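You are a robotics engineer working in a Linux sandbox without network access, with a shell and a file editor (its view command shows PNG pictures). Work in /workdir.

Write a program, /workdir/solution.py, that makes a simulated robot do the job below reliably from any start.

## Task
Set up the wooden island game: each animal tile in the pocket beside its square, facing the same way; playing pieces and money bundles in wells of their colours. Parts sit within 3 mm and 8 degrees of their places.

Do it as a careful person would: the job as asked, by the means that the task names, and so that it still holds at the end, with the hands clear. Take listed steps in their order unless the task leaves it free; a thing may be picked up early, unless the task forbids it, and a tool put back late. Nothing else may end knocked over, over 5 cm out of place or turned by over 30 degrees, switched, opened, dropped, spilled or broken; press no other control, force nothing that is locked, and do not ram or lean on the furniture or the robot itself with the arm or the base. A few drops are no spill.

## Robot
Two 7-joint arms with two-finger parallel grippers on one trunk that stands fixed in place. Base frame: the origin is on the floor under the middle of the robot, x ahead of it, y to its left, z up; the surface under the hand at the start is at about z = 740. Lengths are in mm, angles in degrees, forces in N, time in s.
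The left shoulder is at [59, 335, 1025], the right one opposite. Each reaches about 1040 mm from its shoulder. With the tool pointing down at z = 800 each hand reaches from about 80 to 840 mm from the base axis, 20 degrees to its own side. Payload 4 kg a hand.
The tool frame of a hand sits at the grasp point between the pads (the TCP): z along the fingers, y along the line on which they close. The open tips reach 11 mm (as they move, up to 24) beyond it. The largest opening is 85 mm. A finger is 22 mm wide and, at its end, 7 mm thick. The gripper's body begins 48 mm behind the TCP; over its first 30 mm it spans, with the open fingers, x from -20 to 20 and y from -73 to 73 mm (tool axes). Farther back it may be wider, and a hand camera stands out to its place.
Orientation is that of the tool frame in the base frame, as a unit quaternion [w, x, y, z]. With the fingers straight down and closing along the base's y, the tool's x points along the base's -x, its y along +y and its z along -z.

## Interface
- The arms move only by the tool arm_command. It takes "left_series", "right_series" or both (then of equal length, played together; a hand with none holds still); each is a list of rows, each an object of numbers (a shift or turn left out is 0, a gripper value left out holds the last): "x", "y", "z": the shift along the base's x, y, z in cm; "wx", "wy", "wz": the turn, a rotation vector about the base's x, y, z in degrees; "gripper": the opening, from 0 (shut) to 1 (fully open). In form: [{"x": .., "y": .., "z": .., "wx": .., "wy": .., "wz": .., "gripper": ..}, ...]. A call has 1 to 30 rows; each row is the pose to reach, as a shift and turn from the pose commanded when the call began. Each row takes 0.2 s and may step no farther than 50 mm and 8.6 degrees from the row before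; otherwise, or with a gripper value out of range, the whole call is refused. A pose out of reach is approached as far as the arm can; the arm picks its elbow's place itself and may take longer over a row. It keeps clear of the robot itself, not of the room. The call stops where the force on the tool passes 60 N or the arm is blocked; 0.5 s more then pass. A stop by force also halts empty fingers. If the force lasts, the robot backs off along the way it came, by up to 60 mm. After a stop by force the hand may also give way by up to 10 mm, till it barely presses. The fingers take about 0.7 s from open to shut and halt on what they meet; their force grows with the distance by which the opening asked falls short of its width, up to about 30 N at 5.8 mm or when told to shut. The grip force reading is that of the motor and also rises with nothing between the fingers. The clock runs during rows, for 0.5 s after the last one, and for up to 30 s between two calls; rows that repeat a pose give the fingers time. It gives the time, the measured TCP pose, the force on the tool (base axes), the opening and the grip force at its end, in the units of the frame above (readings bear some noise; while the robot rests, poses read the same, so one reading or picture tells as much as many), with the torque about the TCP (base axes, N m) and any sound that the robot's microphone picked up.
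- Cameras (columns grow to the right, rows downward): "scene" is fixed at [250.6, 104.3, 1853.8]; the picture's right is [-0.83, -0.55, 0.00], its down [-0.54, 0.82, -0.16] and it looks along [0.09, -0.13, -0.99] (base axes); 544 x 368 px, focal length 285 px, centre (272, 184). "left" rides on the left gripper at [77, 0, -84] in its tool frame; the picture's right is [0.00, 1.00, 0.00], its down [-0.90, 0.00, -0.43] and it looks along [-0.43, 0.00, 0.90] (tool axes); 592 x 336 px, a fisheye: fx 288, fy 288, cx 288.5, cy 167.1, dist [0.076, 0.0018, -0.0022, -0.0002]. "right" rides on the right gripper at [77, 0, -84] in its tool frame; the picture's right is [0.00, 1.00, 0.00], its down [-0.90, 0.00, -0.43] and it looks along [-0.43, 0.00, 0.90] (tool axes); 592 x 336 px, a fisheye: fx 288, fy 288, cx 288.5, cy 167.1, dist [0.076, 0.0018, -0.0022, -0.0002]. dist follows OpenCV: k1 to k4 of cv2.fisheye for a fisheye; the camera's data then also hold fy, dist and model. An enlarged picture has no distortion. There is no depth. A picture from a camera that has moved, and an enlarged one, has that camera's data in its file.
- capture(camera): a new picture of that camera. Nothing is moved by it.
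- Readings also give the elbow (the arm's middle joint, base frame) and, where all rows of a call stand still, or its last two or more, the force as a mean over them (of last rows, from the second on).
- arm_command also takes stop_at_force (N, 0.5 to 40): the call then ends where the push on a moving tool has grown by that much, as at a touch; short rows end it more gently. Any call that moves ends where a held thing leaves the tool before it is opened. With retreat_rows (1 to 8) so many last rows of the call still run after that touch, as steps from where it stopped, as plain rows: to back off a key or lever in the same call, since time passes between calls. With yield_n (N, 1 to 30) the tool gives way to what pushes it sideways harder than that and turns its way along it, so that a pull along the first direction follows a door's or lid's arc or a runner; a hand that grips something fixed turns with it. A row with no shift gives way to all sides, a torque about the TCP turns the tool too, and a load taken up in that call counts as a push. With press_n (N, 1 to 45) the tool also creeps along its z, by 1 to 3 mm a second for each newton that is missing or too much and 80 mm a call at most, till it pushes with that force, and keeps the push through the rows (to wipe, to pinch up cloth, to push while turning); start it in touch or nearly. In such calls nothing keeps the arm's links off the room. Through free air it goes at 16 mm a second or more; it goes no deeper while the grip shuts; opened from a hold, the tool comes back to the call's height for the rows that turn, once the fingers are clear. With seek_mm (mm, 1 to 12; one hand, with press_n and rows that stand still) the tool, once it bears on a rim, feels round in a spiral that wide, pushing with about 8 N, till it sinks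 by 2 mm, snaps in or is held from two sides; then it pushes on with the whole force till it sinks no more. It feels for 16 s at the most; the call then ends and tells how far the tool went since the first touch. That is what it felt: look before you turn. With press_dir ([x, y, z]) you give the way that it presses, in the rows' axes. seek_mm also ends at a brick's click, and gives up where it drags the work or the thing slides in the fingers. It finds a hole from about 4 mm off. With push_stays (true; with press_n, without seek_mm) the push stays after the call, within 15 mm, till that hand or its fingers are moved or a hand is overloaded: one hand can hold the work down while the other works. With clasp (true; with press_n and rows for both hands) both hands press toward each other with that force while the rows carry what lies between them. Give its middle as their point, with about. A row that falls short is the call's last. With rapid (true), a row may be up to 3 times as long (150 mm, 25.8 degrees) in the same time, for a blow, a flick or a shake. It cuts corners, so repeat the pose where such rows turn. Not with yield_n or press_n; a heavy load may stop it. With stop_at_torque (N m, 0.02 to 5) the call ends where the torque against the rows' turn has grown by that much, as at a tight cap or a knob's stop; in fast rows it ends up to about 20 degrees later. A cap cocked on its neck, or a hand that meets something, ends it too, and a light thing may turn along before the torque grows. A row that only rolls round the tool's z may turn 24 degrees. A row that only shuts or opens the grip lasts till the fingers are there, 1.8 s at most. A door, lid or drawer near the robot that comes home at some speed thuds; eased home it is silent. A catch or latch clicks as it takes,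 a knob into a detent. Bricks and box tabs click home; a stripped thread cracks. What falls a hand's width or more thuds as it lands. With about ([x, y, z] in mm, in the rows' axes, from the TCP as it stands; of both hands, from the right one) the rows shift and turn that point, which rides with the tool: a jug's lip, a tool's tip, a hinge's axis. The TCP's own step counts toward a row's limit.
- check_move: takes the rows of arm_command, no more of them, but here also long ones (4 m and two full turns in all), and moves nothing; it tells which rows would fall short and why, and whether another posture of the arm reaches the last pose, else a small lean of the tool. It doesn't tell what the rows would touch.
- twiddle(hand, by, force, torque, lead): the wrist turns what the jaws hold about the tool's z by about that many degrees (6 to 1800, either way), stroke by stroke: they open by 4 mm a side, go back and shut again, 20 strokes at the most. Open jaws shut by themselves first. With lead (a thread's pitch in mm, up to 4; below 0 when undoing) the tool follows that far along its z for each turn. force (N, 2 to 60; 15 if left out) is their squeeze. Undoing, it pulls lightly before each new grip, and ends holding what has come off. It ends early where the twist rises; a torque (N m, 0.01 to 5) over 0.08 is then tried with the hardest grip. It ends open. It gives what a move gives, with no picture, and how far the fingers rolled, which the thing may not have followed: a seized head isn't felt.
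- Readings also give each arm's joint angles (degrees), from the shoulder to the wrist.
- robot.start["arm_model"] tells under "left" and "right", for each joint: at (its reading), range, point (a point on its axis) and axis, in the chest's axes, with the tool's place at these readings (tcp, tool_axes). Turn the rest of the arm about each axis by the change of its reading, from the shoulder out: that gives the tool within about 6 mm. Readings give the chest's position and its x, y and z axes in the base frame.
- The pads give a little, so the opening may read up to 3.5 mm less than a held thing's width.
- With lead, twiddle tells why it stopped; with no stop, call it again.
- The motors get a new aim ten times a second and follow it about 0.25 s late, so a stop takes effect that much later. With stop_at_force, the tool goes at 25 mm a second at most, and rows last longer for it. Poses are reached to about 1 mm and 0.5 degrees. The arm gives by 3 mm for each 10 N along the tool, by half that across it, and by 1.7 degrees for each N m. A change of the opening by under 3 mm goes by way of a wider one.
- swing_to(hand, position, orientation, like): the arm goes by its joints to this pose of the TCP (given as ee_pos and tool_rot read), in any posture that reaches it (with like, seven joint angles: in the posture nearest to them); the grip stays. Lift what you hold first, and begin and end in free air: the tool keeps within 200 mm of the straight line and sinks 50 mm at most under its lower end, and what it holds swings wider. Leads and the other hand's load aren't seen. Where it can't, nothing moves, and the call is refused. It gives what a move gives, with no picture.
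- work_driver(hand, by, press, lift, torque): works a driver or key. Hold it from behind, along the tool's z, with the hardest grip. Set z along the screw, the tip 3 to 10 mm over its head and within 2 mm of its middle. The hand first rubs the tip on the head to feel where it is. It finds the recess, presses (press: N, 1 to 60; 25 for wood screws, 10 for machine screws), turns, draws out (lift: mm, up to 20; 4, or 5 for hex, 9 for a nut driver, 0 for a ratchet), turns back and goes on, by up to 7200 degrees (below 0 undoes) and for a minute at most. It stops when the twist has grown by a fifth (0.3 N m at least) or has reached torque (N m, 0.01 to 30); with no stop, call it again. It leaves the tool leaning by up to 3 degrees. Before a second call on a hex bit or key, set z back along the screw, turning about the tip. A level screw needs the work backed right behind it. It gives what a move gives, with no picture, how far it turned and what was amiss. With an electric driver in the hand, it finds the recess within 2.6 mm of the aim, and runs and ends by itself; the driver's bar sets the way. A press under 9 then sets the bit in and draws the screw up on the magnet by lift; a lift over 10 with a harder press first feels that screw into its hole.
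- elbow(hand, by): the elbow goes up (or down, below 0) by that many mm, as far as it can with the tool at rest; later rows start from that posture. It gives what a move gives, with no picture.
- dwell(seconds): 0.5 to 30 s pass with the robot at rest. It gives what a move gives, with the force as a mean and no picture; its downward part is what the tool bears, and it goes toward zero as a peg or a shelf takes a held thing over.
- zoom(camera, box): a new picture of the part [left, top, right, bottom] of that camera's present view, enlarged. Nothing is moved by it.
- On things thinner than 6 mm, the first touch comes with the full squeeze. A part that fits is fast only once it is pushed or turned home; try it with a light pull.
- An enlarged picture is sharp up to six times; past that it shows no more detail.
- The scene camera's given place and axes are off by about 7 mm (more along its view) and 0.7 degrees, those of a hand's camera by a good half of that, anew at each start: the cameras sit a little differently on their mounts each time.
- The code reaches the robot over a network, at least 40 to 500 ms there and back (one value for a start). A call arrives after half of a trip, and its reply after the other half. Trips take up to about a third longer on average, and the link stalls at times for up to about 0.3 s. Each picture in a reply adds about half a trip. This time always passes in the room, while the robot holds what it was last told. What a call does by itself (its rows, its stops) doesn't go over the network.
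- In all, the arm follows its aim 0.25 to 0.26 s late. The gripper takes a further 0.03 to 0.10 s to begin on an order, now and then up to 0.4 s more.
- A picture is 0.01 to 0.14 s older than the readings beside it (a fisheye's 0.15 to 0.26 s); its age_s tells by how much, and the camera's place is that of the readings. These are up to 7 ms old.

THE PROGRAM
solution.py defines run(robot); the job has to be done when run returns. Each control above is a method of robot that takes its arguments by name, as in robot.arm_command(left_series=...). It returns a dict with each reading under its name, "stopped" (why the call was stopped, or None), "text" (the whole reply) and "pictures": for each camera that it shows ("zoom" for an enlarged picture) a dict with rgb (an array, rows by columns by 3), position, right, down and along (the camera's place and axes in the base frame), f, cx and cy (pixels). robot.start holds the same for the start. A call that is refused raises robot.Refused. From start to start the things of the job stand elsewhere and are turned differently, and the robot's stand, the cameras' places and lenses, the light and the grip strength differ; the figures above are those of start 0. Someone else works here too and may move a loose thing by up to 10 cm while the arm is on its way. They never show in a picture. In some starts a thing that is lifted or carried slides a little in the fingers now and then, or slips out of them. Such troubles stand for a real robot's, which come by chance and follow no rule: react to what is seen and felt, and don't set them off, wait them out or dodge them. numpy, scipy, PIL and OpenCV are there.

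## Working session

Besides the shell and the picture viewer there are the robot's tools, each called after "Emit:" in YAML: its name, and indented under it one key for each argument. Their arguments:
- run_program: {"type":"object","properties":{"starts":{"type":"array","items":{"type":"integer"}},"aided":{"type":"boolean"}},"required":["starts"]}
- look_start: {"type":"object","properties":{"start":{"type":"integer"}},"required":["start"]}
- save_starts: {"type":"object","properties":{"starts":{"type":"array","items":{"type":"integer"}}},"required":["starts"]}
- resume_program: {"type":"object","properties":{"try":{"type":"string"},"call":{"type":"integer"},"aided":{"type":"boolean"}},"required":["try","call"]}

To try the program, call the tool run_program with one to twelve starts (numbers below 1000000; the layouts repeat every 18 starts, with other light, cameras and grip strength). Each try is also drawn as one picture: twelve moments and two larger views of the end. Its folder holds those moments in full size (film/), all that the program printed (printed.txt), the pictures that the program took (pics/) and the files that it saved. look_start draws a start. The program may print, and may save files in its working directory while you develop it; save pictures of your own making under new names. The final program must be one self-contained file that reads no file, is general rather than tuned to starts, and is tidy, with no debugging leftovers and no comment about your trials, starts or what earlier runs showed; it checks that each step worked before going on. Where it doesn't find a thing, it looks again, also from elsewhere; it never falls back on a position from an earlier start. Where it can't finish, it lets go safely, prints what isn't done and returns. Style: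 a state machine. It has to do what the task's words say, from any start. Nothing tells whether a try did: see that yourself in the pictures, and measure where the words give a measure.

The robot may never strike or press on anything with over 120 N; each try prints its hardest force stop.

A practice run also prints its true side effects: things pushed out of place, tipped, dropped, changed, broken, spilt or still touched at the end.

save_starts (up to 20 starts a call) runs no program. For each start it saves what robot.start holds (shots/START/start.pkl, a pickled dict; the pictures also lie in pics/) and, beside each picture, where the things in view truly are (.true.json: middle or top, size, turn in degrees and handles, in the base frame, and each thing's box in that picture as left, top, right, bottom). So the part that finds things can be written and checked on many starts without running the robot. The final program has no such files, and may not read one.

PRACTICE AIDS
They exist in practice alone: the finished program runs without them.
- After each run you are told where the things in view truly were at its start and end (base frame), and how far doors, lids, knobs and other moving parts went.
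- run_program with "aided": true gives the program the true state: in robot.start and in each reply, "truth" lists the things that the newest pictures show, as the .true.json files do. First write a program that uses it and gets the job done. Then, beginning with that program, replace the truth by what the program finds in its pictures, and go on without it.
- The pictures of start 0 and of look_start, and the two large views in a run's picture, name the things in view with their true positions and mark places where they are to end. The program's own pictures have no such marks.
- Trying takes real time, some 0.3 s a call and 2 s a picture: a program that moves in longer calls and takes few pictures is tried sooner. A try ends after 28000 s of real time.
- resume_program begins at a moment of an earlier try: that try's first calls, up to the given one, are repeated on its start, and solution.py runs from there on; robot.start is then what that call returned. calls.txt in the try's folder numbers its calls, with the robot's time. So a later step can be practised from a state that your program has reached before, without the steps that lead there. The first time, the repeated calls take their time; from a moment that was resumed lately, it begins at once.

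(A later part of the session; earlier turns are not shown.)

```bash
cd /workdir; cat src/a_model.py src/b_vision.py
```

```text
"""Set up the wooden island game.

The hand cameras are calibrated on the board's print. Then every tile, playing piece and money
bundle is looked at, gripped, measured in the fingers, set into its place and looked at again.
The job runs as a state machine (class Job). Lengths are in mm and angles in degrees; a pose
is a 4 x 4 matrix in the base frame.
"""
import copy
import functools
import itertools
from dataclasses import dataclass, replace

import cv2
import numpy as np
from scipy import fft
from scipy.optimize import least_squares
from scipy.spatial.transform import Rotation

# ---------------------------------------------------------------------------------- geometry

UP = np.array([0.0, 0.0, 1.0])


def shift(x=0.0, y=0.0, z=0.0):
    pose = np.eye(4)
    pose[:3, 3] = x, y, z
    return pose


def turn(x=0.0, y=0.0, z=0.0):
    """The turn by a rotation vector in degrees."""
    pose = np.eye(4)
    pose[:3, :3] = cv2.Rodrigues(np.radians([float(x), float(y), float(z)]))[0]
    return pose


def twist(six):
    return shift(*six[:3]) @ turn(*six[3:])


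def untwist(pose):
    return np.r_[pose[:3, 3], Rotation.from_matrix(pose[:3, :3]).as_rotvec(degrees=True)]


def inverse(pose):
    result = np.eye(4)
    result[:3, :3] = pose[:3, :3].T
    result[:3, 3] = -pose[:3, :3].T @ pose[:3, 3]
    return result


def apply(pose, points):
    return np.asarray(points, float) @ pose[:3, :3].T + pose[:3, 3]


def unit(vectors):
    return vectors / (np.linalg.norm(vectors, axis=-1, keepdims=True) + 1e-12)


def wrap(angle):
    return (angle + 180.0) % 360.0 - 180.0


def bearing(vector):
    return float(np.degrees(np.arctan2(vector[1], vector[0])))


def angle_between(a, b):
    return float(np.degrees(np.arccos(np.clip(unit(a) @ unit(b), -1.0, 1.0))))


def flat_distance(a, b):
    return float(np.hypot(a[0] - b[0], a[1] - b[1]))


def level_pose(x, y, z, yaw=0.0):
    return shift(x, y, z) @ turn(z=yaw)


def box_corners(low, high):
    return np.array(list(itertools.product(*zip(low, high))), float)


def ring(count):
    angles = (np.arange(count) + 0.5) * 2 * np.pi / count
    return np.c_[np.cos(angles), np.sin(angles)]


# ---------------------------------------------------------------------------------- the game
# The board's frame lies in the middle of its top face, x across it and y along it. A part's frame
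# lies in its middle; z points out of its printed face (or to a piece's head), and x to the top of
# a tile's picture or to a bundle's band.

TABLE_GUESS = 740.0
BOARD = (320.0, 440.0, 16.0)
TRAY = (364.0, 150.0, 9.0)
BIN = (302.0, 226.0, 48.0)
HEAP = 40.0  # how far what is in a bin may stand over its rim
RECESS = 4.0
SIZE = {"tile": (54.0, 40.0, 13.0), "piece": (18.0, 18.0, 41.0), "bundle": (72.0, 36.0, 16.0)}
TILE_LABEL, SQUARE_LABEL, POCKET_TO_SQUARE = (46.7, 33.0), (41.3, 34.8), 54.7
FRAME, POCKET_TO_FRAME, MONEY_FRAME, RING = (110.0, 49.3), 24.0, (83.0, 47.3), 17.1
BAND, MEDALLION = (24.7, 33.3), (16.9, 11.3)
FOOT, NECK, HEAD = (9.0, -9.2), (4.3, 6.5), (7.2, 13.3)  # a piece's radii, with their heights
WOOD, SEA, SAND, WHITE = (200, 160, 110), (130, 170, 195), (225, 200, 155), (250, 240, 220)

# name: place on the board (x, y, facing) and the colour that is printed around it
PLACES = {
    "orange carp tile": (-125, -70, 0, (237, 131, 72)),
    "green turtle tile": (-125, -8, 0, (95, 158, 96)),
    "blue whale tile": (-125, 54, 0, (90, 115, 182)),
    "purple squid tile": (-125, 116, 0, (134, 98, 162)),
    "pink moth tile": (-125, 178, 0, (232, 150, 165)),
    "grey heron tile": (0, -185, 90, (150, 145, 142)),
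    "black hen tile": (0, 185, -90, (75, 72, 72)),
    "yellow fish tile": (125, -178, 180, (231, 189, 59)),
    "teal starfish tile": (125, -116, 180, (76, 140, 138)),
    "red beetle tile": (125, -54, 180, (205, 83, 78)),
    "beige crab tile": (125, 8, 180, (208, 180, 144)),
    "brown snail tile": (125, 70, 180, (133, 96, 75)),
    "blue playing piece": (-129, -185, 0, (80, 110, 190)),
    "green playing piece": (-129, -141, 0, (100, 164, 101)),
    "yellow playing piece": (-85, -185, 0, (250, 212, 77)),
    "red playing piece": (-85, -141, 0, (208, 91, 84)),
    "green money bundle": (0, -81, 0, (152, 193, 154)),
    "pink money bundle": (0, -27, 0, (234, 167, 191)),
    "purple money bundle": (0, 27, 0, (173, 147, 205)),
    "blue money bundle": (0, 81, 0, (160, 176, 220)),
}

# name: hue and its tolerance, least and greatest saturation (under white light)
PAINT = {
    "blue playing piece": (222, 20, 0.38, 1.0),
    "green playing piece": (112, 50, 0.33, 1.0),
    "yellow playing piece": (49, 11, 0.64, 1.0),
    "red playing piece": (1, 15, 0.56, 1.0),
    "green money bundle": (135, 32, 0.13, 0.6),
    "pink money bundle": (325, 22, 0.16, 0.7),
    "purple money bundle": (266, 21, 0.18, 0.7),
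    "blue money bundle": (222, 20, 0.22, 0.7),
}


def kind_of(name):
    return name.split()[-1]


def names_of(kind):
    return [name for name in PLACES if kind_of(name) == kind]


def size_of(name):
    return np.array(SIZE[kind_of(name)])


def corners_of(name, margin=0.0):
    half = size_of(name) / 2 + margin
    return box_corners(-half, half)


def solids_of(name, pose, margin=0.0):
    """Sets of points whose hulls together hold a part."""
    if kind_of(name) != "piece":
        return [apply(pose, corners_of(name, margin))]
    disc = lambda radius, z: np.c_[(radius + margin) * ring(16), np.full(16, z)]
    head = [disc(HEAD[0] * np.cos(angle), HEAD[1] + (HEAD[0] + margin) * np.sin(angle))
            for angle in np.radians([-60, -30, 0, 30, 60, 90])]
    body = [disc(FOOT[0], -SIZE["piece"][2] / 2), disc(*FOOT), disc(*NECK)]
    return [apply(pose, np.vstack(body)), apply(pose, np.vstack(head))]


def place_on_board(name):
    """The middle of a part's recess, level with the board's top."""
    x, y, facing, _ = PLACES[name]
    return level_pose(x, y, 0.0, facing)


def seat_on_board(name):
    """The pose of a part that sits in its recess."""
    return place_on_board(name) @ shift(z=size_of(name)[2] / 2 - RECESS)


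def square_on_board(name):
    return place_on_board(name) @ shift(x=POCKET_TO_SQUARE)


# The gripper, in the tool frame: its fingertips' reach and the boxes that hold it.

def tip_reach(gap):
    return float(np.interp(gap, [0, 18, 30, 40, 50, 60, 72, 85],
                           [24.0, 24.1, 23.5, 22.6, 21.0, 18.8, 15.4, 10.8]))


def finger_boxes(gap):
    tip, inner = tip_reach(gap), gap / 2
    finger = [((-11, inner, tip - 38), (11, inner + 7.5, tip)),
              ((-8, inner, tip - 38), (8, inner + 10, tip - 4)),
              ((-9, inner, tip - 38), (9, inner + 13, tip - 11)),
              ((-14, inner, tip - 50), (14, inner + 22, tip - 34)),
              ((-20, inner - 3, -70), (20, inner + 32, tip - 42)),
              ((-14, 0, -92), (14, min(75, inner + 43), tip - 62))]
    other = [((low[0], -high[1], low[2]), (high[0], -low[1], high[2])) for low, high in finger]
    return finger + other + [((-20, -30, -80), (20, 30, -48))]


WRIST_BOXES = [((-39, -43, -145), (39, 43, -78)), ((-48, -50, -360), (70, 50, -143)),
               ((62, -17, -118), (102, 17, -76))]


def box_surface(low, high, step):
    axes = [np.linspace(a, b, int((b - a) / step) + 2) for a, b in zip(low, high)]
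    points = np.array(list(itertools.product(*axes)))
    return points[(np.isclose(points, low) | np.isclose(points, high)).any(1)]


@functools.lru_cache(maxsize=None)
def hand_points(gap):
    return np.vstack([box_surface(*box, 8.0) for box in finger_boxes(gap)]
                     + [box_surface(*box, 22.0) for box in WRIST_BOXES])


# ---------------------------------------------------------------------------------- pictures

class View:
    """An undistorted picture of a hand's camera, with the poses of the camera and the tool."""

    def __init__(self, picture, tool, gap, mount, white):
        axes = np.column_stack([picture["right"], picture["down"], picture["along"]])
        self.given = shift(*picture["position"])
        self.given[:3, :3] = Rotation.from_matrix(axes).as_matrix()
        self.raw, self.tool, self.gap = picture["rgb"], tool, gap
        self.f = float(picture["f"])
        self.centre = np.array([picture["cx"], picture["cy"]], float) - 0.5
        self.correct(mount, white)

    def correct(self, mount, white):
        """Allow for the camera's place on its mount and for its colour cast, and mask the fingers."""
        self.pose = self.given @ mount
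        self.rgb = cv2.GaussianBlur(np.float32(self.raw / white), (0, 0), 0.6)
        self.log = np.log(self.rgb + 6.0)
        self.clear = np.zeros(self.rgb.shape[:2], np.float32)
        self.clear[2:-2, 2:-2] = 1.0
        for low, high in finger_boxes(self.gap):
            self.paint(self.clear, apply(self.tool, box_corners(np.subtract(low, 0.7), np.add(high, 0.7))), 0)

    @property
    def eye(self):
        return self.pose[:3, 3]

    def project(self, points):
        local = (np.asarray(points, float) - self.eye) @ self.pose[:3, :3]
        return self.centre + self.f * local[..., :2] / np.maximum(local[..., 2:], 5.0)

    def on_plane(self, pixels, z):
        """Where the rays through these pixels meet the level z."""
        flat = (np.asarray(pixels, float) - self.centre) / self.f
        rays = flat @ self.pose[:3, :2].T + self.pose[:3, 2]
        return self.eye + rays * (z - self.eye[2]) / np.minimum(rays[..., 2:], -1e-3)

    def scale_at(self, point):
        """Pixels per mm."""
        return self.f / max(float((point - self.eye) @ self.pose[:3, 2]), 5.0)

    def sample(self, image, pixels):
        grid = np.float32(pixels).reshape(len(pixels), -1, 2)
        values = cv2.remap(image, grid, None, cv2.INTER_LINEAR)
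        return values.reshape(pixels.shape[:-1] + image.shape[2:])

    def paint(self, image, points, value):
        """Fill the outline of these points in space."""
        hull = cv2.convexHull(np.int32(np.round(self.project(points).clip(-4e3, 4e3) * 16)))
        cv2.fillConvexPoly(image, hull, value, shift=4)

    def without(self, solids):
        """This view with the outlines of some solids masked."""
        rest = copy.copy(self)
        rest.clear = self.clear.copy()
        for points in solids:
            self.paint(rest.clear, points, 0)
        return rest

    def shows(self, points):
        """The share of these points that is in plain sight."""
        return float(self.sample(self.clear, self.project(points)).mean())

    def patch(self, pose, size, shape, image=None):
        """The rectangle of this size about the pose, seen square on; rows run along its x."""
        x, y = np.meshgrid(*[((np.arange(n) + 0.5) / n - 0.5) * side for n, side in zip(shape, size)],
                           indexing="ij")
        pixels = self.project(apply(pose, np.stack([x, y, 0 * x], -1)))
        image = self.log if image is None else image
        shrink = self.scale_at(pose[:3, 3]) * size[0] / shape[0]
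        if shrink > 1.3:
            image = cv2.GaussianBlur(image, (0, 0), 0.4 * shrink)
        return self.sample(image, pixels)

    def around(self, pose, radius):
        """The picture's part around a pose, shrunk to about a pixel a mm, for fast patches."""
        zoom = min(1.0, 1.0 / self.scale_at(pose[:3, 3]))
        side = int(2 * radius * self.scale_at(pose[:3, 3]) * zoom) + 2
        part = copy.copy(self)
        part.f, part.centre = self.f * zoom, (self.centre - self.project(pose[:3, 3])) * zoom + side / 2
        warp = np.c_[np.eye(2) * zoom, part.centre - self.centre * zoom]
        part.log = cv2.warpAffine(cv2.GaussianBlur(self.log, (0, 0), 0.4 / zoom), warp, (side, side),
                                  borderMode=cv2.BORDER_REPLICATE)
        return part

    def painted(self, name):
        """The mask of the pixels that have this part's colour."""
        return has_paint(self.rgb, name) & (self.clear > 0)


def has_paint(rgb, name, slack=0.0):
    hue, tolerance, least, most = PAINT[name]
    hsv = cv2.cvtColor(np.float32(rgb), cv2.COLOR_RGB2HSV)
    return ((np.abs(wrap(hsv[..., 0] - hue)) < tolerance * (1 + slack)) & (hsv[..., 2] > 14)
            & (hsv[..., 1] > least * (1 - slack)) & (hsv[..., 1] <= most * (1 + slack)))


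# ---------------------------------------------------------------------------------- edge models

@dataclass
class Edges:
    """Points on edges, with the way along them and out of them; sign 1 is lighter inside."""
    points: np.ndarray
    along: np.ndarray
    out: np.ndarray
    sign: np.ndarray

    def __add__(self, other):
        return Edges(*[np.concatenate(pair) for pair in zip(vars(self).values(), vars(other).values())])

    def __getitem__(self, keep):
        return Edges(*[values[keep] for values in vars(self).values()])

    def moved(self, pose):
        rotation = pose[:3, :3].T
        return Edges(apply(pose, self.points), self.along @ rotation, self.out @ rotation, self.sign)


def flat_edges(points, out, sign):
    lift = lambda flat: np.c_[flat, np.zeros(len(flat))]
    return Edges(lift(points), np.cross(UP, lift(out)), lift(out), np.full(len(points), sign))


def rectangle(size, sign=0, step=2.0, corner=2.5):
    points, out = [], []
    for axis, side in itertools.product((0, 1), (-1, 1)):
        half = size[1 - axis] / 2 - corner
        for position in np.linspace(-half, half, int(2 * half / step) + 2):
            points.append(np.roll([side * size[axis] / 2, position], axis))
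            out.append(np.roll([side, 0.0], axis))
    return flat_edges(np.array(points), np.array(out), sign)


def circle(radius, sign=0, count=32):
    return flat_edges(radius * ring(count), ring(count), sign)


def board_edges():
    parts = []
    for name in PLACES:
        place = place_on_board(name)
        if kind_of(name) == "tile":
            parts.append(rectangle(SQUARE_LABEL, 1, 3.0).moved(square_on_board(name)))
            parts.append(rectangle(FRAME, 0, 4.0).moved(place @ shift(x=POCKET_TO_FRAME)))
        elif kind_of(name) == "piece":
            parts.append(circle(RING, -1).moved(place))
        else:
            parts.append(rectangle(MONEY_FRAME, 0, 4.0).moved(place))
    return sum(parts[1:], parts[0])


def bundle_edges():
    length, width, height = SIZE["bundle"]
    band = rectangle((BAND[1] - BAND[0], width), 1, 1.5, 1.5).moved(shift(x=np.mean(BAND)))
    band = band[(band.out[:, 0] > 0.5) | ((band.out[:, 0] < -0.5) & (np.abs(band.points[:, 1]) > 9.5))]
    medallion = circle(MEDALLION[1], 1, 48).moved(shift(x=MEDALLION[0]))
    medallion = medallion[medallion.points[:, 0] < BAND[0] - 1.5]
    return (rectangle((length, width), 0, 2.5, 1.5) + band + medallion).moved(shift(z=height / 2))


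BOARD_EDGES = board_edges()
FACE_EDGES = {"tile": rectangle(TILE_LABEL, 1, 1.5).moved(shift(z=SIZE["tile"][2] / 2)),
              "bundle": bundle_edges()}


def piece_solids(pose, eye):
    """Points whose two outlines are those of a piece's body and of its head."""
    disc = lambda radius, z: np.c_[radius * ring(24), np.full(24, z)]
    body = np.vstack([disc(FOOT[0], -SIZE["piece"][2] / 2), disc(*FOOT), disc(*NECK)])
    middle = apply(pose, [0, 0, HEAD[1]])
    sight = unit(eye - middle)
    side = unit(np.cross(sight, [0.6, 0.8, 0.0]))
    return apply(pose, body), middle + HEAD[0] * ring(24) @ np.array([side, np.cross(sight, side)])


def piece_edges(view, pose, floor=0.0):
    """A piece's outline above the floor as this view sees it, in the piece's frame."""
    eye = apply(inverse(pose), view.eye)
    sight = unit(eye - [0, 0, HEAD[1]])
    side = unit(np.cross(sight, [0.6, 0.8, 0.0]))
    out = ring(48) @ np.array([side, np.cross(sight, side)])
    lean = HEAD[0] / np.linalg.norm(eye - [0, 0, HEAD[1]])
    points = [0, 0, HEAD[1]] + HEAD[0] * (out * np.sqrt(1 - lean ** 2) + sight * lean)
    edges = Edges(points, np.cross(sight, out), out, np.zeros(48))
    bottom = (FOOT[0], -SIZE["piece"][2] / 2)
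    for radius, z in (bottom, FOOT):
        edges = edges + circle(radius, 0, 60).moved(shift(z=z))
    for (r0, z0), (r1, z1) in ((bottom, FOOT), (FOOT, NECK)):
        slope = (r0 - r1) / (z1 - z0)
        cosine = (r0 - slope * (eye[2] - z0)) / np.hypot(eye[0], eye[1])
        for way in (-1, 1) if abs(cosine) < 1 else ():
            angle = np.arctan2(eye[1], eye[0]) + way * np.arccos(cosine)
            radial = np.array([np.cos(angle), np.sin(angle), 0.0])
            start, end = r0 * radial + z0 * UP, r1 * radial + z1 * UP
            points = np.linspace(start, end, 14)[1:-1]
            edges = edges + Edges(points, np.tile(unit(end - start), (12, 1)),
                                  np.tile(radial, (12, 1)), np.zeros(12))
    pixels = view.project(apply(pose, edges.points))
    keep = apply(pose, edges.points)[:, 2] > floor
    for solid in piece_solids(pose, view.eye):
        hull = cv2.convexHull(np.float32(view.project(solid)))
        keep &= [cv2.pointPolygonTest(hull, pixel.tolist(), True) < 0.08 * view.scale_at(pose[:3, 3])
                 for pixel in pixels]
    return edges[keep]


@dataclass
class Fit:
    """A fitted pose; support is the share of the model's visible edges that the picture bears out."""
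    pose: np.ndarray
    support: float = 0.0
    seen: float = 0.0
    matches: tuple = ()


def find_edges(view, pose, edges, reach):
    """For each model point, the strongest edge within reach (pixels) across it."""
    edges = edges.moved(pose)
    pixels = view.project(edges.points)
    along = unit(view.project(edges.points + 0.1 * edges.along) - pixels)
    across = along[:, ::-1] * [1, -1]
    across *= np.sign(np.sum(across * (view.project(edges.points + 0.1 * edges.out) - pixels), 1))[:, None]
    steps = np.arange(-np.ceil(reach) - 1, np.ceil(reach) + 1.1, 0.5)
    line = pixels[:, None] + steps[:, None] * across[:, None]
    colours = sum(view.sample(view.rgb, line + k * along[:, None]) for k in (-1, 0, 1)) / 3
    change = (colours[:, :-2] - colours[:, 2:]) / (colours.mean(1, keepdims=True) + 12.0)
    signed = change * edges.sign[:, None, None]
    strength = np.where(edges.sign[:, None] == 0, np.linalg.norm(change, axis=2),
                        signed.max(2) + signed.mean(2))
    steps = steps[1:-1]
    inner = strength[:, 1:-1]
    peaks = np.where((inner >= strength[:, :-2]) & (inner > strength[:, 2:]), inner, 0.0)
    best = np.argmax(np.minimum(peaks, 0.2 + 0.3 * peaks) * np.exp(-0.7 * (steps[1:-1] / reach) ** 2), 1) + 1
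    rows = np.arange(len(best))
    before, peak, after = (strength[rows, best + k] for k in (-1, 0, 1))
    offset = steps[best] + 0.25 * (before - after) / np.minimum(before - 2 * peak + after, -1e-6)
    visible = view.sample(view.clear, line).min(1) > 0.99
    found = visible & (peaks[rows, best - 1] > 0.035)
    return np.sum(across * pixels, 1) + np.where(found, offset, 0.0), across, found, visible


def fit_edges(view, pose, model, leeway, reaches):
    """Refine a pose on the picture's edges. Leeway: how far it may go along and about its axes."""
    stiffness = 1.0 / np.maximum(np.array(leeway, float), 1e-3) ** 2
    gone = np.zeros(6)
    for reach_mm in reaches:
        edges = model(view, pose) if callable(model) else model
        reach = max(1.5, reach_mm * view.scale_at(pose[:3, 3]))
        if len(edges.points) < 12:
            return Fit(pose)
        target, across, found, visible = find_edges(view, pose, edges, reach)
        if found.sum() < 12:
            return Fit(pose)
        measure = lambda at: np.sum(across * view.project(apply(at, edges.points)), 1)
        for width in (reach, 0.5 * reach, 0.3 * reach, 0.2 * reach):
            now = measure(pose)
            slopes = np.column_stack([(measure(pose @ twist(step)) - now) / 0.01 for step in 0.01 * np.eye(6)])
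            weight = found / (1 + ((target - now) / max(width, 0.4)) ** 2) ** 2
            step = np.linalg.solve(slopes.T * weight @ slopes + np.diag(stiffness),
                                   slopes.T * weight @ (target - now) - stiffness * gone)
            pose, gone = pose @ twist(step), gone + step
    good = found & (np.abs(target - measure(pose)) < max(0.6, 0.2 * view.scale_at(pose[:3, 3])))
    return Fit(pose, good.sum() / visible.sum(), visible.mean(), (edges.points[good], across[good], target[good]))


def search_pose(view, guesses, edges, spread, colour=None, count=3000):
    """Try random poses about the guesses, in narrowing rounds; gives the one that fits best."""
    random = np.random.default_rng(0)
    edges = edges[::max(1, len(edges.points) // 70)]
    poses, spread = np.array(guesses), np.array(spread, float)
    for gap in (2.6, 2.0, 1.4, 0.9, 0.6):
        twists = random.normal(size=(count, 6)) * spread
        twists[:len(poses)] = 0.0
        steps = np.tile(np.eye(4), (count, 1, 1))
        steps[:, :3, :3] = Rotation.from_rotvec(twists[:, 3:], degrees=True).as_matrix()
        steps[:, :3, 3] = twists[:, :3]
        poses = poses[np.arange(count) % len(poses)] @ steps
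        gap = max(gap, 1.0 / view.scale_at(poses[0, :3, 3]))
        inner, outer = (view.project((edges.points + way * gap * edges.out) @ poses[:, :3, :3].transpose(0, 2, 1)
                                     + poses[:, None, :3, 3]) for way in (-1, 1))
        change = view.sample(view.log, inner) - view.sample(view.log, outer)
        plain = np.minimum(np.linalg.norm(change, axis=2) / 0.3, 1.0)
        if colour is not None:
            plain *= view.sample(colour, inner)
        signed = change * edges.sign[:, None]
        score = np.where(edges.sign == 0, plain, np.clip((signed.max(2) + signed.mean(2)) / 0.4, -0.5, 1.0))
        clear = view.sample(view.clear, inner) * view.sample(view.clear, outer)
        poses = poses[np.argsort(-np.mean(score * clear + 0.3 * (1 - clear), 1))[:count // 100]]
        spread *= 0.55
    return poses[0]


# ---------------------------------------------------------------------------------- the board

def draw_board(scale):
    """The board's print, roughly; rows run along its x."""
    image = np.full((int(BOARD[0] * scale), int(BOARD[1] * scale), 3), WOOD, np.uint8)

    def fill(pose, outline, colour):
        points = apply(pose, np.c_[outline, np.zeros(len(outline))])[:, :2] + np.array(BOARD[:2]) / 2
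        cv2.fillConvexPoly(image, np.int32((points[:, ::-1] * scale - 0.5) * 16), colour, cv2.LINE_AA, 4)

    oblong = lambda size: np.array([[1, 1], [1, -1], [-1, -1], [-1, 1]]) * size[:2] / 2
    fill(shift(), oblong((310, 430)), SEA)
    fill(shift(), oblong((190, 306)), SAND)
    fill(shift(-100.5, -163), oblong((106, 100)), WHITE)
    for name, (*_, colour) in PLACES.items():
        place = place_on_board(name)
        if kind_of(name) == "tile":
            fill(place @ shift(x=POCKET_TO_FRAME), oblong(FRAME), colour)
            fill(place, oblong(SIZE["tile"]), WOOD)
            fill(square_on_board(name), oblong(SQUARE_LABEL), WHITE)
            fill(square_on_board(name), 11 * ring(12), colour)
        elif kind_of(name) == "piece":
            fill(place, RING * ring(24), colour)
            fill(place, FOOT[0] * ring(24), WOOD)
        else:
            fill(place, oblong(MONEY_FRAME), colour)
    return image


def detail(log, sigma):
    """A picture without its shading."""
    return log - cv2.GaussianBlur(log, (0, 0), sigma)


def mosaic(views, middle, size, scale):
    """The views blended on the level of this pose, and the mask of what they cover."""
    shape = np.int32(np.array(size) * scale)
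    total, weights = 0.0, 1e-6
    for view in views:
        weight = view.patch(middle, size, shape, cv2.distanceTransform(np.uint8(view.clear), cv2.DIST_L2, 3))
        total = total + view.patch(middle, size, shape) * weight[..., None] ** 2
        weights = weights + weight[..., None] ** 2
    return np.float32(total / weights), weights[..., 0] > 9


def spot_board(views, middle, size, yaws):
    """The best match of the board's print within an area, and how good it is."""
    scale = 0.25
    log, seen = mosaic(views, middle, size, scale)
    shape = np.array(seen.shape)
    area = detail(log, 4) * cv2.erode(np.uint8(seen), np.ones((9, 9)))[..., None]
    drawing = detail(np.log(cv2.resize(draw_board(1.0), None, fx=scale, fy=scale,
                                       interpolation=cv2.INTER_AREA) + np.float32(6)), 4)
    side = int(np.hypot(*drawing.shape[:2]))
    best = (0.0, middle)
    for yaw in yaws:
        warp = cv2.getRotationMatrix2D((np.array(drawing.shape[1::-1]) - 1) / 2, yaw, 1)
        warp[:, 2] += (side - np.array(drawing.shape[1::-1])) / 2
        scores = cv2.matchTemplate(area, cv2.warpAffine(drawing, warp, (side, side)), cv2.TM_CCORR_NORMED)
        _, score, _, (column, row) = cv2.minMaxLoc(scores)
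        if score > best[0]:
            x, y = (np.array([row, column]) + (side - shape) / 2) / scale
            best = (score, middle @ level_pose(x, y, 0.0, yaw))
    return best


def fit_board(view, guess, loose=False):
    """The board's pose near a guess, or None. A loose fit also finds its height and tilt."""
    edges = BOARD_EDGES[view.sample(view.clear, view.project(apply(guess, BOARD_EDGES.points))) > 0.99]
    if len(edges.points) < 40:
        return None
    pivot = shift(*edges.points.mean(0))
    edges, pose = edges.moved(inverse(pivot)), guess @ pivot
    if loose:
        pose = search_pose(view, [pose], edges, (3, 3, 3, 0.5, 0.5, 1.2))
    leeway = (9, 9, 9, 2, 2, 3) if loose else (5, 5, 0.3, 0.03, 0.03, 2)
    fit = fit_edges(view, pose, edges, leeway, (2.2, 1.2, 0.6))
    if fit.support < 0.55:
        return None
    points, across, target = fit.matches
    return Fit(fit.pose @ inverse(pivot), fit.support, fit.seen, (apply(pivot, points), across, target))


def calibrate(sightings):
    """The camera's true place on its mount and the board's pose, from (view, fit) pairs."""
    def errors(values):
        mount, board, parts = twist(values[:6]), level_pose(*values[6:]), []
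        for view, fit in sightings:
            points, across, target = fit.matches
            view.pose = view.given @ mount
            parts.append(np.sum(across * view.project(apply(board, points)), 1) - target)
        return np.concatenate(parts + [values[:6] / [5, 5, 5, 0.5, 0.5, 0.5]])

    first = sightings[0][1].pose
    result = least_squares(errors, np.r_[np.zeros(6), first[:3, 3], bearing(first[:3, 0])], loss="soft_l1")
    return twist(result.x[:6]), level_pose(*result.x[6:]), float(np.std(errors(result.x)))


def white_of(sightings, board):
    """The camera's colour cast, from the white corners of the board's squares."""
    corners = np.array([[x, y, 0.0] for x in (-18.0, 18.0) for y in (-14.5, 14.5)])
    points = np.vstack([apply(board @ square_on_board(name), corners) for name in names_of("tile")])
    colours = np.vstack([view.sample(view.rgb, view.project(points))[view.sample(view.clear, view.project(points)) > 0.99]
                         for view, _ in sightings])
    colours = colours[np.argsort(colours.max(1))[:max(8, np.sum(colours.max(1) < 250))]]
    return np.median(colours / colours.mean(1, keepdims=True), 0) / [1.03, 1.01, 0.96]


EMBLEM_SHAPE = (40, 30)


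def emblem(log):
    """A label's picture without its shading, as a unit vector for comparing."""
    log = log - cv2.GaussianBlur(log.mean(2), (0, 0), 4)[..., None]
    return unit((log - log.mean((0, 1))).ravel())


def read_squares(views, board):
    """Each animal's picture, as the board's squares show it."""
    emblems = {}
    outline = rectangle(np.add(SQUARE_LABEL, 4), step=6).points
    for name in names_of("tile"):
        square = board @ square_on_board(name)
        seen = [emblem(view.patch(square, np.array(SQUARE_LABEL) * 1.08, EMBLEM_SHAPE))
                for view in views if view.shows(apply(square, outline)) > 0.999]
        if seen:
            emblems[name] = unit(np.median(seen, 0))
    return emblems
```

```bash
cd /workdir; cat src/c_find.py src/d_arm.py
```

```text
# ---------------------------------------------------------------------------------- finding things

def find_outlines(views, middle, area, size, dark_inside):
    """Level rectangles of this size at the height of middle, with how plainly each shows."""
    scale = 0.5
    log, seen = mosaic(views, middle, area, scale)
    rows, columns = np.int32(np.round(np.array(size[:2]) * scale / 2))
    centre = (np.array(log.shape[1::-1]) - 1) / 2
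    found = []
    for yaw in range(-30, 31, 2):
        warp = cv2.getRotationMatrix2D(centre, -yaw, 1)
        turned, known = (cv2.warpAffine(image, warp, log.shape[1::-1]) for image in (log, np.float32(seen)))
        known = cv2.erode(known, np.ones((5, 5)))
        sides = []
        for (axis, half, window), way in itertools.product(((0, rows, (2 * columns - 16, 1)),
                                                            (1, columns, (1, 2 * rows - 16))), (-1, 1)):
            change = np.roll(turned, -way, axis) - np.roll(turned, way, axis)
            strength = change.mean(2) if dark_inside else np.linalg.norm(change, axis=2)
            strength = cv2.dilate(np.clip(strength / 0.3, 0, 1), np.ones((2, 2))) * known
            sides.append(np.roll(cv2.blur(strength, window), -way * half, axis))
        scores = cv2.GaussianBlur(np.prod(np.array(sides) + 0.1, 0) ** 0.25 - 0.1, (0, 0), 0.8)
        for _ in range(3):
            _, score, _, peak = cv2.minMaxLoc(scores)
            y, x = (peak - centre - 0.5) / scale
            found.append((score, middle @ turn(z=yaw) @ shift(x, y)))
            cv2.circle(scores, peak, int(2 * columns), 0.0, -1)
    kept = []
    for score, pose in sorted(found, key=lambda item: -item[0]):
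        if all(flat_distance(pose[:3, 3], other[:3, 3]) > size[1] for _, other in kept):
            kept.append((score, pose))
    return kept


def label_spots(view, emblems, height):
    """Names and level poses at this height where the view looks like one of the emblems."""
    scale, shape = 0.4, (20, 14)
    corners = view.on_plane(box_corners((0, 0), view.clear.shape[::-1]), height)
    middle = shift(*view.on_plane(np.array(view.clear.shape[::-1]) / 2, height))
    side = 16 * int(1 + scale * min(380.0, np.linalg.norm(corners - middle[:3, 3], axis=1).max()) / 8)
    size, centre = np.full(2, side / scale), np.full(2, (side - 1) / 2)
    area = view.patch(middle, size, (side, side))
    area = area - cv2.GaussianBlur(area.mean(2), (0, 0), 2)[..., None]
    seen = cv2.erode(view.patch(middle, size, (side, side), view.clear), np.ones((7, 7))) > 0.99
    templates = unit(np.array([cv2.resize(known.reshape(*EMBLEM_SHAPE, 3), shape[::-1], interpolation=cv2.INTER_AREA).ravel()
                               for known in emblems.values()])).reshape(-1, *shape, 3)
    spectra = np.conj(fft.rfft2(templates.transpose(3, 0, 1, 2), (side, side)))
    best, winners = np.zeros((side, side), np.float32), np.zeros((side, side, 2), int)
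    for yaw in range(0, 360, 15):
        warp = cv2.getRotationMatrix2D(centre, -yaw, 1)
        turned = cv2.warpAffine(area, warp, (side, side))
        mean, square = (cv2.blur(image, shape[::-1], anchor=(0, 0)) for image in (turned, turned ** 2))
        scores = fft.irfft2(np.sum(spectra * fft.rfft2(turned.transpose(2, 0, 1))[:, None], 0))
        scores /= np.sqrt(((square - mean ** 2).sum(2) + 0.004) * np.prod(shape))
        warp[:, 2] -= (np.array(shape[::-1]) - 1) / 2
        scores, index = (cv2.warpAffine(np.float32(image), warp, (side, side), flags=cv2.WARP_INVERSE_MAP)
                         for image in (scores.max(0), scores.argmax(0)))
        better = seen & (scores > best)
        best[better], winners[better, 0], winners[better, 1] = scores[better], index[better], yaw
    peaks = np.argwhere((best >= cv2.dilate(best, np.ones((11, 11)))) & (best > 0.5))
    return [(list(emblems)[winners[row, column, 0]],
             middle @ level_pose(*([row, column] - centre) / scale, 0.0, winners[row, column, 1]))
            for row, column in sorted(peaks, key=lambda peak: -best[tuple(peak)])]


def label_seen(view, pose, image=None):
    """The emblem on the face of a tile that has this pose."""
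    return emblem(view.patch(pose @ shift(z=SIZE["tile"][2] / 2), np.array(TILE_LABEL) * 1.08, EMBLEM_SHAPE, image))


def fit_tile(view, guess, known, leeway):
    """The tile with the known emblem near a guess, or None."""
    crop = view.around(guess, 60.0)
    pose = guess
    for blur in (2.0, 0.8):
        soft = lambda vector: unit(cv2.GaussianBlur(vector.reshape(*EMBLEM_SHAPE, 3), (0, 0), blur).ravel())
        goal, gone = soft(known), untwist(inverse(guess) @ pose)
        for _ in range(7):
            now = soft(label_seen(crop, pose))
            slopes = np.column_stack([soft(label_seen(crop, pose @ twist(step))) - now for step in 0.4 * np.eye(6)]) / 0.4
            stiffness = 0.003 / np.array(leeway) ** 2
            step = np.linalg.solve(slopes.T @ slopes + np.diag(stiffness), slopes.T @ (goal - now) - stiffness * gone)
            pose, gone = pose @ twist(step), gone + step
    fit = fit_edges(view, pose, FACE_EDGES["tile"], np.array(leeway) / 2, (1.2, 0.8, 0.5))
    return fit if fit.support > 0.7 and fit.seen > 0.6 else None


def find_tiles(view, emblems, board, height):
    """The face-up tiles in a view, by name. They are looked for with their faces near this height."""
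    squares = view.on_plane(view.project([(board @ square_on_board(name))[:3, 3] for name in emblems]), height)
    spots = [(name, spot) for name, spot in label_spots(view, emblems, height)
             if np.linalg.norm(squares - spot[:3, 3], axis=1).min() > 12]
    found = {}
    for name, spot in spots[:20]:
        fit = fit_tile(view, spot @ shift(z=-SIZE["tile"][2] / 2), emblems[name], (9, 9, 9, 15, 15, 15))
        if fit:
            seen = label_seen(view, fit.pose)
            likeness, name = max((float(seen @ known), name) for name, known in emblems.items())
            fit.support *= likeness
            if likeness > 0.78 and fit.support > found.get(name, Fit(None)).support:
                found[name] = fit
    return found


def blobs(mask, scale, thin, areas):
    """Masks of the patches that are wider than thin (mm) and within the areas (square mm)."""
    disc = cv2.getStructuringElement(cv2.MORPH_ELLIPSE, (int(thin * scale) | 1,) * 2)
    count, labels, stats, _ = cv2.connectedComponentsWithStats(cv2.morphologyEx(np.uint8(mask), cv2.MORPH_OPEN, disc))
    order = sorted(range(1, count), key=lambda index: -stats[index, 4])
    return [labels == index for index in order if areas[0] < stats[index, 4] / scale ** 2 < areas[1]][:4]


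def fit_bundle(view, name, guesses, spread):
    """A face-up bundle near one of the guesses, or None."""
    colour = np.float32(has_paint(view.rgb, name, 0.25))
    edges = FACE_EDGES["bundle"]
    colour = cv2.dilate(colour, np.ones((3, 3)))
    pose = search_pose(view, guesses, edges, spread, colour)
    fit = fit_edges(view, pose, edges, (9, 9, 20, 12, 12, 12), (1.2, 0.8, 0.5))
    ground = rectangle((54, 26), step=4).moved(shift(-6, 0, SIZE["bundle"][2] / 2)).points
    share = view.sample(colour, view.project(apply(fit.pose, ground))).mean()
    return fit if fit.support > 0.68 and fit.seen > 0.6 and share > 0.6 else None


def find_bundle(view, name, explained, height):
    """The face-up bundle of this name, or None. Explained masks what is known to be other things."""
    scale = view.scale_at(view.on_plane(np.array(view.clear.shape[::-1]) / 2, height))
    disc = cv2.getStructuringElement(cv2.MORPH_ELLIPSE, (int(5 * scale) | 1,) * 2)
    mask = cv2.morphologyEx(np.uint8(view.painted(name) & ~explained), cv2.MORPH_CLOSE, disc)
    fits = []
    for blob in blobs(mask, scale, 10, (600, 6000)):
        points = view.on_plane(np.argwhere(blob)[:, ::-1], height)
        middle = points.mean(0)
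        yaw = bearing(np.linalg.eigh(np.cov(points[:, :2].T))[1][:, 1])
        guesses = [level_pose(*middle, yaw + way) @ shift(8, 0, -SIZE["bundle"][2] / 2) for way in (0, 180)]
        for guess in guesses:
            fits.append(fit_bundle(view, name, [guess], (6, 3.5, 6, 7, 5, 7)))
    return max(filter(None, fits), key=lambda fit: fit.support, default=None)


def piece_match(view, pose, evidence):
    """How well a piece's silhouette agrees with the evidence: 1 its colour, -1 not, 0 unknown."""
    solids = piece_solids(pose, view.eye)
    pixels = view.project(np.vstack(solids))
    low = np.int32(np.clip(pixels.min(0) - 1, 0, evidence.shape[::-1]))
    high = np.int32(np.clip(pixels.max(0) + 2, 0, evidence.shape[::-1]))
    if (high - low).min() < 3:
        return -1.0
    shape = np.zeros((high - low)[::-1], np.uint8)
    for solid in solids:
        cv2.fillConvexPoly(shape, cv2.convexHull(np.int32((view.project(solid) - low) * 16)), 1, shift=4)
    return float(np.sum(evidence[low[1]:high[1], low[0]:high[0]] * shape))


def fit_piece(view, name, guesses, explained, leeway, floor=0.0):
    """The piece near the best of the guesses, or None; its support also counts its colour."""
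    doubtful = has_paint(view.rgb, name, 0.3)
    evidence = np.float32(np.where(view.painted(name), 1.0 - 0.8 * explained, view.clear * (0.7 * doubtful - 1)))
    guess = max(guesses, key=lambda pose: piece_match(view, pose, evidence))
    fit = fit_edges(view, guess, functools.partial(piece_edges, floor=floor), leeway, (2.5, 1.5, 0.8, 0.5))
    agreement = piece_match(view, fit.pose, evidence) / max(piece_match(view, fit.pose, np.abs(evidence)), 1.0)
    if fit.support < 0.45 or fit.seen < 0.3 or agreement < 0.45:
        return None
    fit.support = (fit.support + agreement) / 2
    return fit


def find_piece(view, name, explained, floors, height):
    """The piece of this name, standing or lying, or None. Floors gives the levels near a point."""
    scale = view.scale_at(view.on_plane(np.array(view.clear.shape[::-1]) / 2, height))
    disc = cv2.getStructuringElement(cv2.MORPH_ELLIPSE, (int(3 * scale) | 1,) * 2)
    mask = cv2.morphologyEx(np.uint8(view.painted(name) & ~explained), cv2.MORPH_CLOSE, disc)
    best, best_score = None, 0.55
    for blob in blobs(mask, scale, 5, (90, 1300)):
        pixel = np.argwhere(blob).mean(0)[::-1]
        for floor in floors(view.on_plane(pixel, height), 16):
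            standing = [shift(*view.on_plane(pixel, floor + 20.5)) @ shift(x, y)
                        for x in range(-6, 7, 3) for y in range(-6, 7, 3)]
            lying = [level_pose(*view.on_plane(pixel, floor + 8.5), yaw) @ turn(y=90) @ shift(z=2)
                     for yaw in range(0, 360, 10)]
            for guesses, leeway, reach in ((standing, (9, 9, 0.05, 0.05, 0.05, 0), 3), (lying, (0.5, 9, 9, 15, 2, 0), 14)):
                fit = fit_piece(view, name, guesses, explained, leeway)
                if fit and floor in floors(fit.pose[:3, 3], reach):
                    score = fit.support * min(1.0, piece_match(view, fit.pose, np.float32(blob)) / blob.sum()) ** 2
                    if score > best_score:
                        best, best_score = fit, score
    return best


# ---------------------------------------------------------------------------------- the arms

SHOULDER, UPPER_ARM, FOREARM, HAND = (59.0, 335.0, 0.0), 420.8, 314.4, 309.5
CAMERA_AT, CAMERA_PITCH = (77.0, 0.0, -84.0), 25.5
FULL_GAP = 85.0
LET_GO = 3.0  # how far each finger opens to let a part go


def hand_pose(heading, pitch=0.0):
    """Fingers down, the camera on the side of the heading; pitch leans the fingers toward that side."""
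    return turn(z=heading) @ turn(y=-pitch) @ turn(x=180)


def heading_of(pose):
    return bearing(pose[:3, 1]) + 90.0


def raised(pose, by):
    return shift(z=by) @ pose


def between(start, end, share, spin=None):
    """The pose on the straight way; spin is the turn about the vertical, else the shortest is taken."""
    spin = wrap(heading_of(end) - heading_of(start)) if spin is None else spin
    rest = untwist(inverse(start) @ turn(z=-spin) @ end)[3:]
    pose = turn(z=share * spin) @ start @ turn(*share * rest)
    pose[:3, 3] = start[:3, 3] + share * (end[:3, 3] - start[:3, 3])
    return pose


def steps(start, end, length=45.0, spin=None):
    """The straight way as poses that are near enough to each other for rows."""
    turning = sum(np.linalg.norm(untwist(inverse(between(start, end, share, spin))
                                         @ between(start, end, share + 0.25, spin))[3:]) for share in (0, 0.25, 0.5, 0.75))
    count = int(max(np.linalg.norm(end[:3, 3] - start[:3, 3]) / length, turning / 8.0)) + 1
    return [between(start, end, (index + 1) / count, spin) for index in range(count)]


class Arm:
    """One arm with its gripper and camera."""

    def __init__(self, robot, side):
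        self.robot, self.side = robot, side
        self.mirror = np.array([1.0, 1.0 if side == "right" else -1.0, 1.0])
        self.shoulder = robot.start["chest position"] + SHOULDER * self.mirror * [1, -1, 1]
        self.lens = robot.start["pictures"][side]
        self.mount, self.white = np.eye(4), np.ones(3)
        self.read(robot.start)
        self.aim = self.pose

    def read(self, reply):
        value = lambda name: np.array(reply[f"{self.side}_{name}"], float)
        self.pose = shift(*value("ee_pos"))
        self.pose[:3, :3] = Rotation.from_quat(np.roll(value("tool_rot"), -1)).as_matrix()
        self.gap, self.force, self.joints = float(value("finger_gap")), value("force"), value("joint angles")
        self.stopped, self.text = reply["stopped"], reply["text"]

    def posture(self, pose):
        """Elbow-up joint angles for a pose and how awkward they are; out of reach, that is infinite."""
        axes = self.mirror[:, None] * pose[:3, :3] * self.mirror
        wrist = self.mirror * (pose[:3, 3] - HAND * pose[:3, 2] - self.shoulder)
        span = np.linalg.norm(wrist)
        if not 262 < span < 724:
            return None, np.inf
        ahead = wrist / span
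        side = unit(np.array([-ahead[1], ahead[0], 0.0]))
        swivel = np.radians(np.arange(-24.0, 37.0, 6.0))[:, None]
        lean = np.arccos((UPPER_ARM ** 2 + span ** 2 - FOREARM ** 2) / (2 * UPPER_ARM * span))
        out = np.cos(swivel) * np.cross(ahead, side) - np.sin(swivel) * side
        upper = np.cos(lean) * ahead + np.sin(lean) * out
        fore = (wrist - UPPER_ARM * upper) / FOREARM
        hinge = np.cos(swivel) * side + np.sin(swivel) * np.cross(ahead, side)
        dot = lambda a, b: np.sum(a * b, -1)
        angle = lambda a, b, axis: np.degrees(np.arctan2(dot(np.cross(a, b), axis), dot(a, b)))
        first, last = unit(np.cross(UP, upper)), unit(np.cross(fore, axes[:, 2]))
        first, last = (axis * np.where(dot(axis, hinge) < 0, -1, 1)[:, None] for axis in (first, last))
        joints = np.column_stack([angle([0, 1, 0], first, UP), angle(UP, upper, first), angle(hinge, first, upper),
                                  angle(upper, fore, hinge), angle(last, hinge, fore), angle(fore, axes[:, 2], last),
                                  angle(-axes[:, 1], last, axes[:, 2])])
        over = lambda values, easy: np.maximum(values - easy, 0.0)
        strain = (over(np.abs(joints[:, 2] + 20), 2) / 70 + over(np.abs(joints[:, 6]), 110) / 20
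                  + over(np.abs(joints[:, 5]), 100) / 6 + over(-np.abs(joints[:, 5]), -20) / 8
                  + over(np.abs(joints[:, 4]), 50) / 20 + over(span, 690) / 15 + over(-span, -300) / 20)
        strain[(np.abs(joints) > [120, 120, 100, 143, 100, 112, 160]).any(1)] = np.inf
        return joints[np.argmin(strain)], float(strain.min())

    def spin(self, start, end):
        """The turn about the vertical from pose to pose that keeps the wrist within its range."""
        short = wrap(heading_of(end) - heading_of(start))
        for spin in (short, short - 360 * np.sign(short)):
            rolls = [self.posture(between(start, end, share, spin))[0] for share in np.linspace(0, 1, 7)]
            if all(joints is not None for joints in rolls) and np.abs(np.diff([joints[6] for joints in rolls])).max() < 150:
                return spin
        return None

    def rows(self, poses, gap=None):
        rows = []
        for pose in poses:
            values = np.r_[(pose[:3, 3] - self.aim[:3, 3]) / 10, untwist(pose @ inverse(self.aim))[3:]]
            rows.append(dict(zip(("x", "y", "z", "wx", "wy", "wz"), values.round(4).tolist())))
            if gap is not None:
                rows[-1]["gripper"] = float(np.clip(gap / FULL_GAP, 0, 1))
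        return {f"{self.side}_series": rows}

    def follow(self, poses, gap=None, **options):
        """Go through the poses; tells whether that was done without a stop."""
        for first in range(0, len(poses), 30):
            chunk = poses[first:first + 30]
            self.read(self.robot.arm_command(**self.rows(chunk, gap), **options))
            arrived = not self.stopped and np.abs(untwist(inverse(chunk[-1]) @ self.pose)).max() < 8
            self.aim = chunk[-1] if arrived else self.pose
            if not arrived:
                return False
        return True

    def can_follow(self, poses):
        return "fall short" not in self.robot.check_move(**self.rows(poses[::-1][::len(poses) // 30 + 1][::-1]))["text"]

    def allowing(self, pose):
        """The aim for a pose near by, allowing for how far the tool now stands off its aim."""
        return shift(*(self.aim[:3, 3] - self.pose[:3, 3])) @ pose

    def set_gap(self, gap):
        self.follow([self.aim], gap)

    def move(self, pose, gap=None, length=45.0, rest=0, **options):
        return self.follow(steps(self.aim, pose, length) + [pose] * rest, gap, **options)

    def swing(self, pose, keep_posture=False):
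        """Go to a pose by the joints, through free air; tells whether it got there."""
        joints, strain = (self.joints, 0.0) if keep_posture else self.posture(pose)
        if strain == np.inf:
            return False
        try:
            self.read(self.robot.swing_to(hand=self.side, position=pose[:3, 3].tolist(), like=joints.tolist(),
                                          orientation=np.roll(Rotation.from_matrix(pose[:3, :3]).as_quat(), 1).tolist()))
        except self.robot.Refused:
            return False
        arrived = not self.stopped and np.abs(untwist(inverse(pose) @ self.pose)).max() < 5
        self.aim = pose if arrived else self.pose
        return arrived

    def above(self, pose, z):
        """The pose raised to at least z, and drawn in as far as the arm's reach needs."""
        pose = raised(pose, max(0.0, z - pose[2, 3]))
        wrist = pose[:3, 3] - HAND * pose[:3, 2] - self.shoulder
        excess = np.hypot(*wrist[:2]) - np.sqrt(max(712 ** 2 - wrist[2] ** 2, 0.0))
        return shift(*-max(excess, 0.0) * unit(wrist[:2])) @ pose

    def viewpoints(self, point, distance, headings, pitches):
        """The reachable poses that aim the camera at a point, in the order of the choices given."""
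        poses = [shift(*point) @ hand_pose(heading, pitch) @ turn(y=-CAMERA_PITCH) @ shift(z=-distance)
                 @ turn(y=CAMERA_PITCH) @ inverse(shift(*CAMERA_AT)) for pitch in pitches for heading in headings]
        costs = [self.posture(pose)[1] + 0.25 * rank for rank, pose in enumerate(poses)]
        return [poses[index] for index in np.argsort(costs) if costs[index] < np.inf]

    def look(self, point=None, radius=0.0):
        """A picture of what lies within radius of a point, or of the whole table below."""
        self.read(self.robot.dwell(seconds=0.5))
        box = np.array([120.0, 0.0, 456.0, 220.0])
        if point is not None:
            x, y, z = apply(inverse(self.pose @ shift(*CAMERA_AT) @ turn(y=-CAMERA_PITCH)), point)
            middle = [self.lens["cx"], self.lens["cy"]] + self.lens["f"] * np.arctan2([y, -x], z)
            half = np.clip(self.lens["f"] * np.arctan2(radius, np.hypot(x, z)), 50, 168)
            middle = np.clip(middle, half, np.array(self.lens["rgb"].shape[1::-1]) - half)
            box = np.r_[middle - half, middle + half]
        picture = self.robot.zoom(camera=self.side, box=np.int32(box.round()).tolist())["pictures"]["zoom"]
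        return View(picture, self.pose, self.gap, self.mount, self.white)
```

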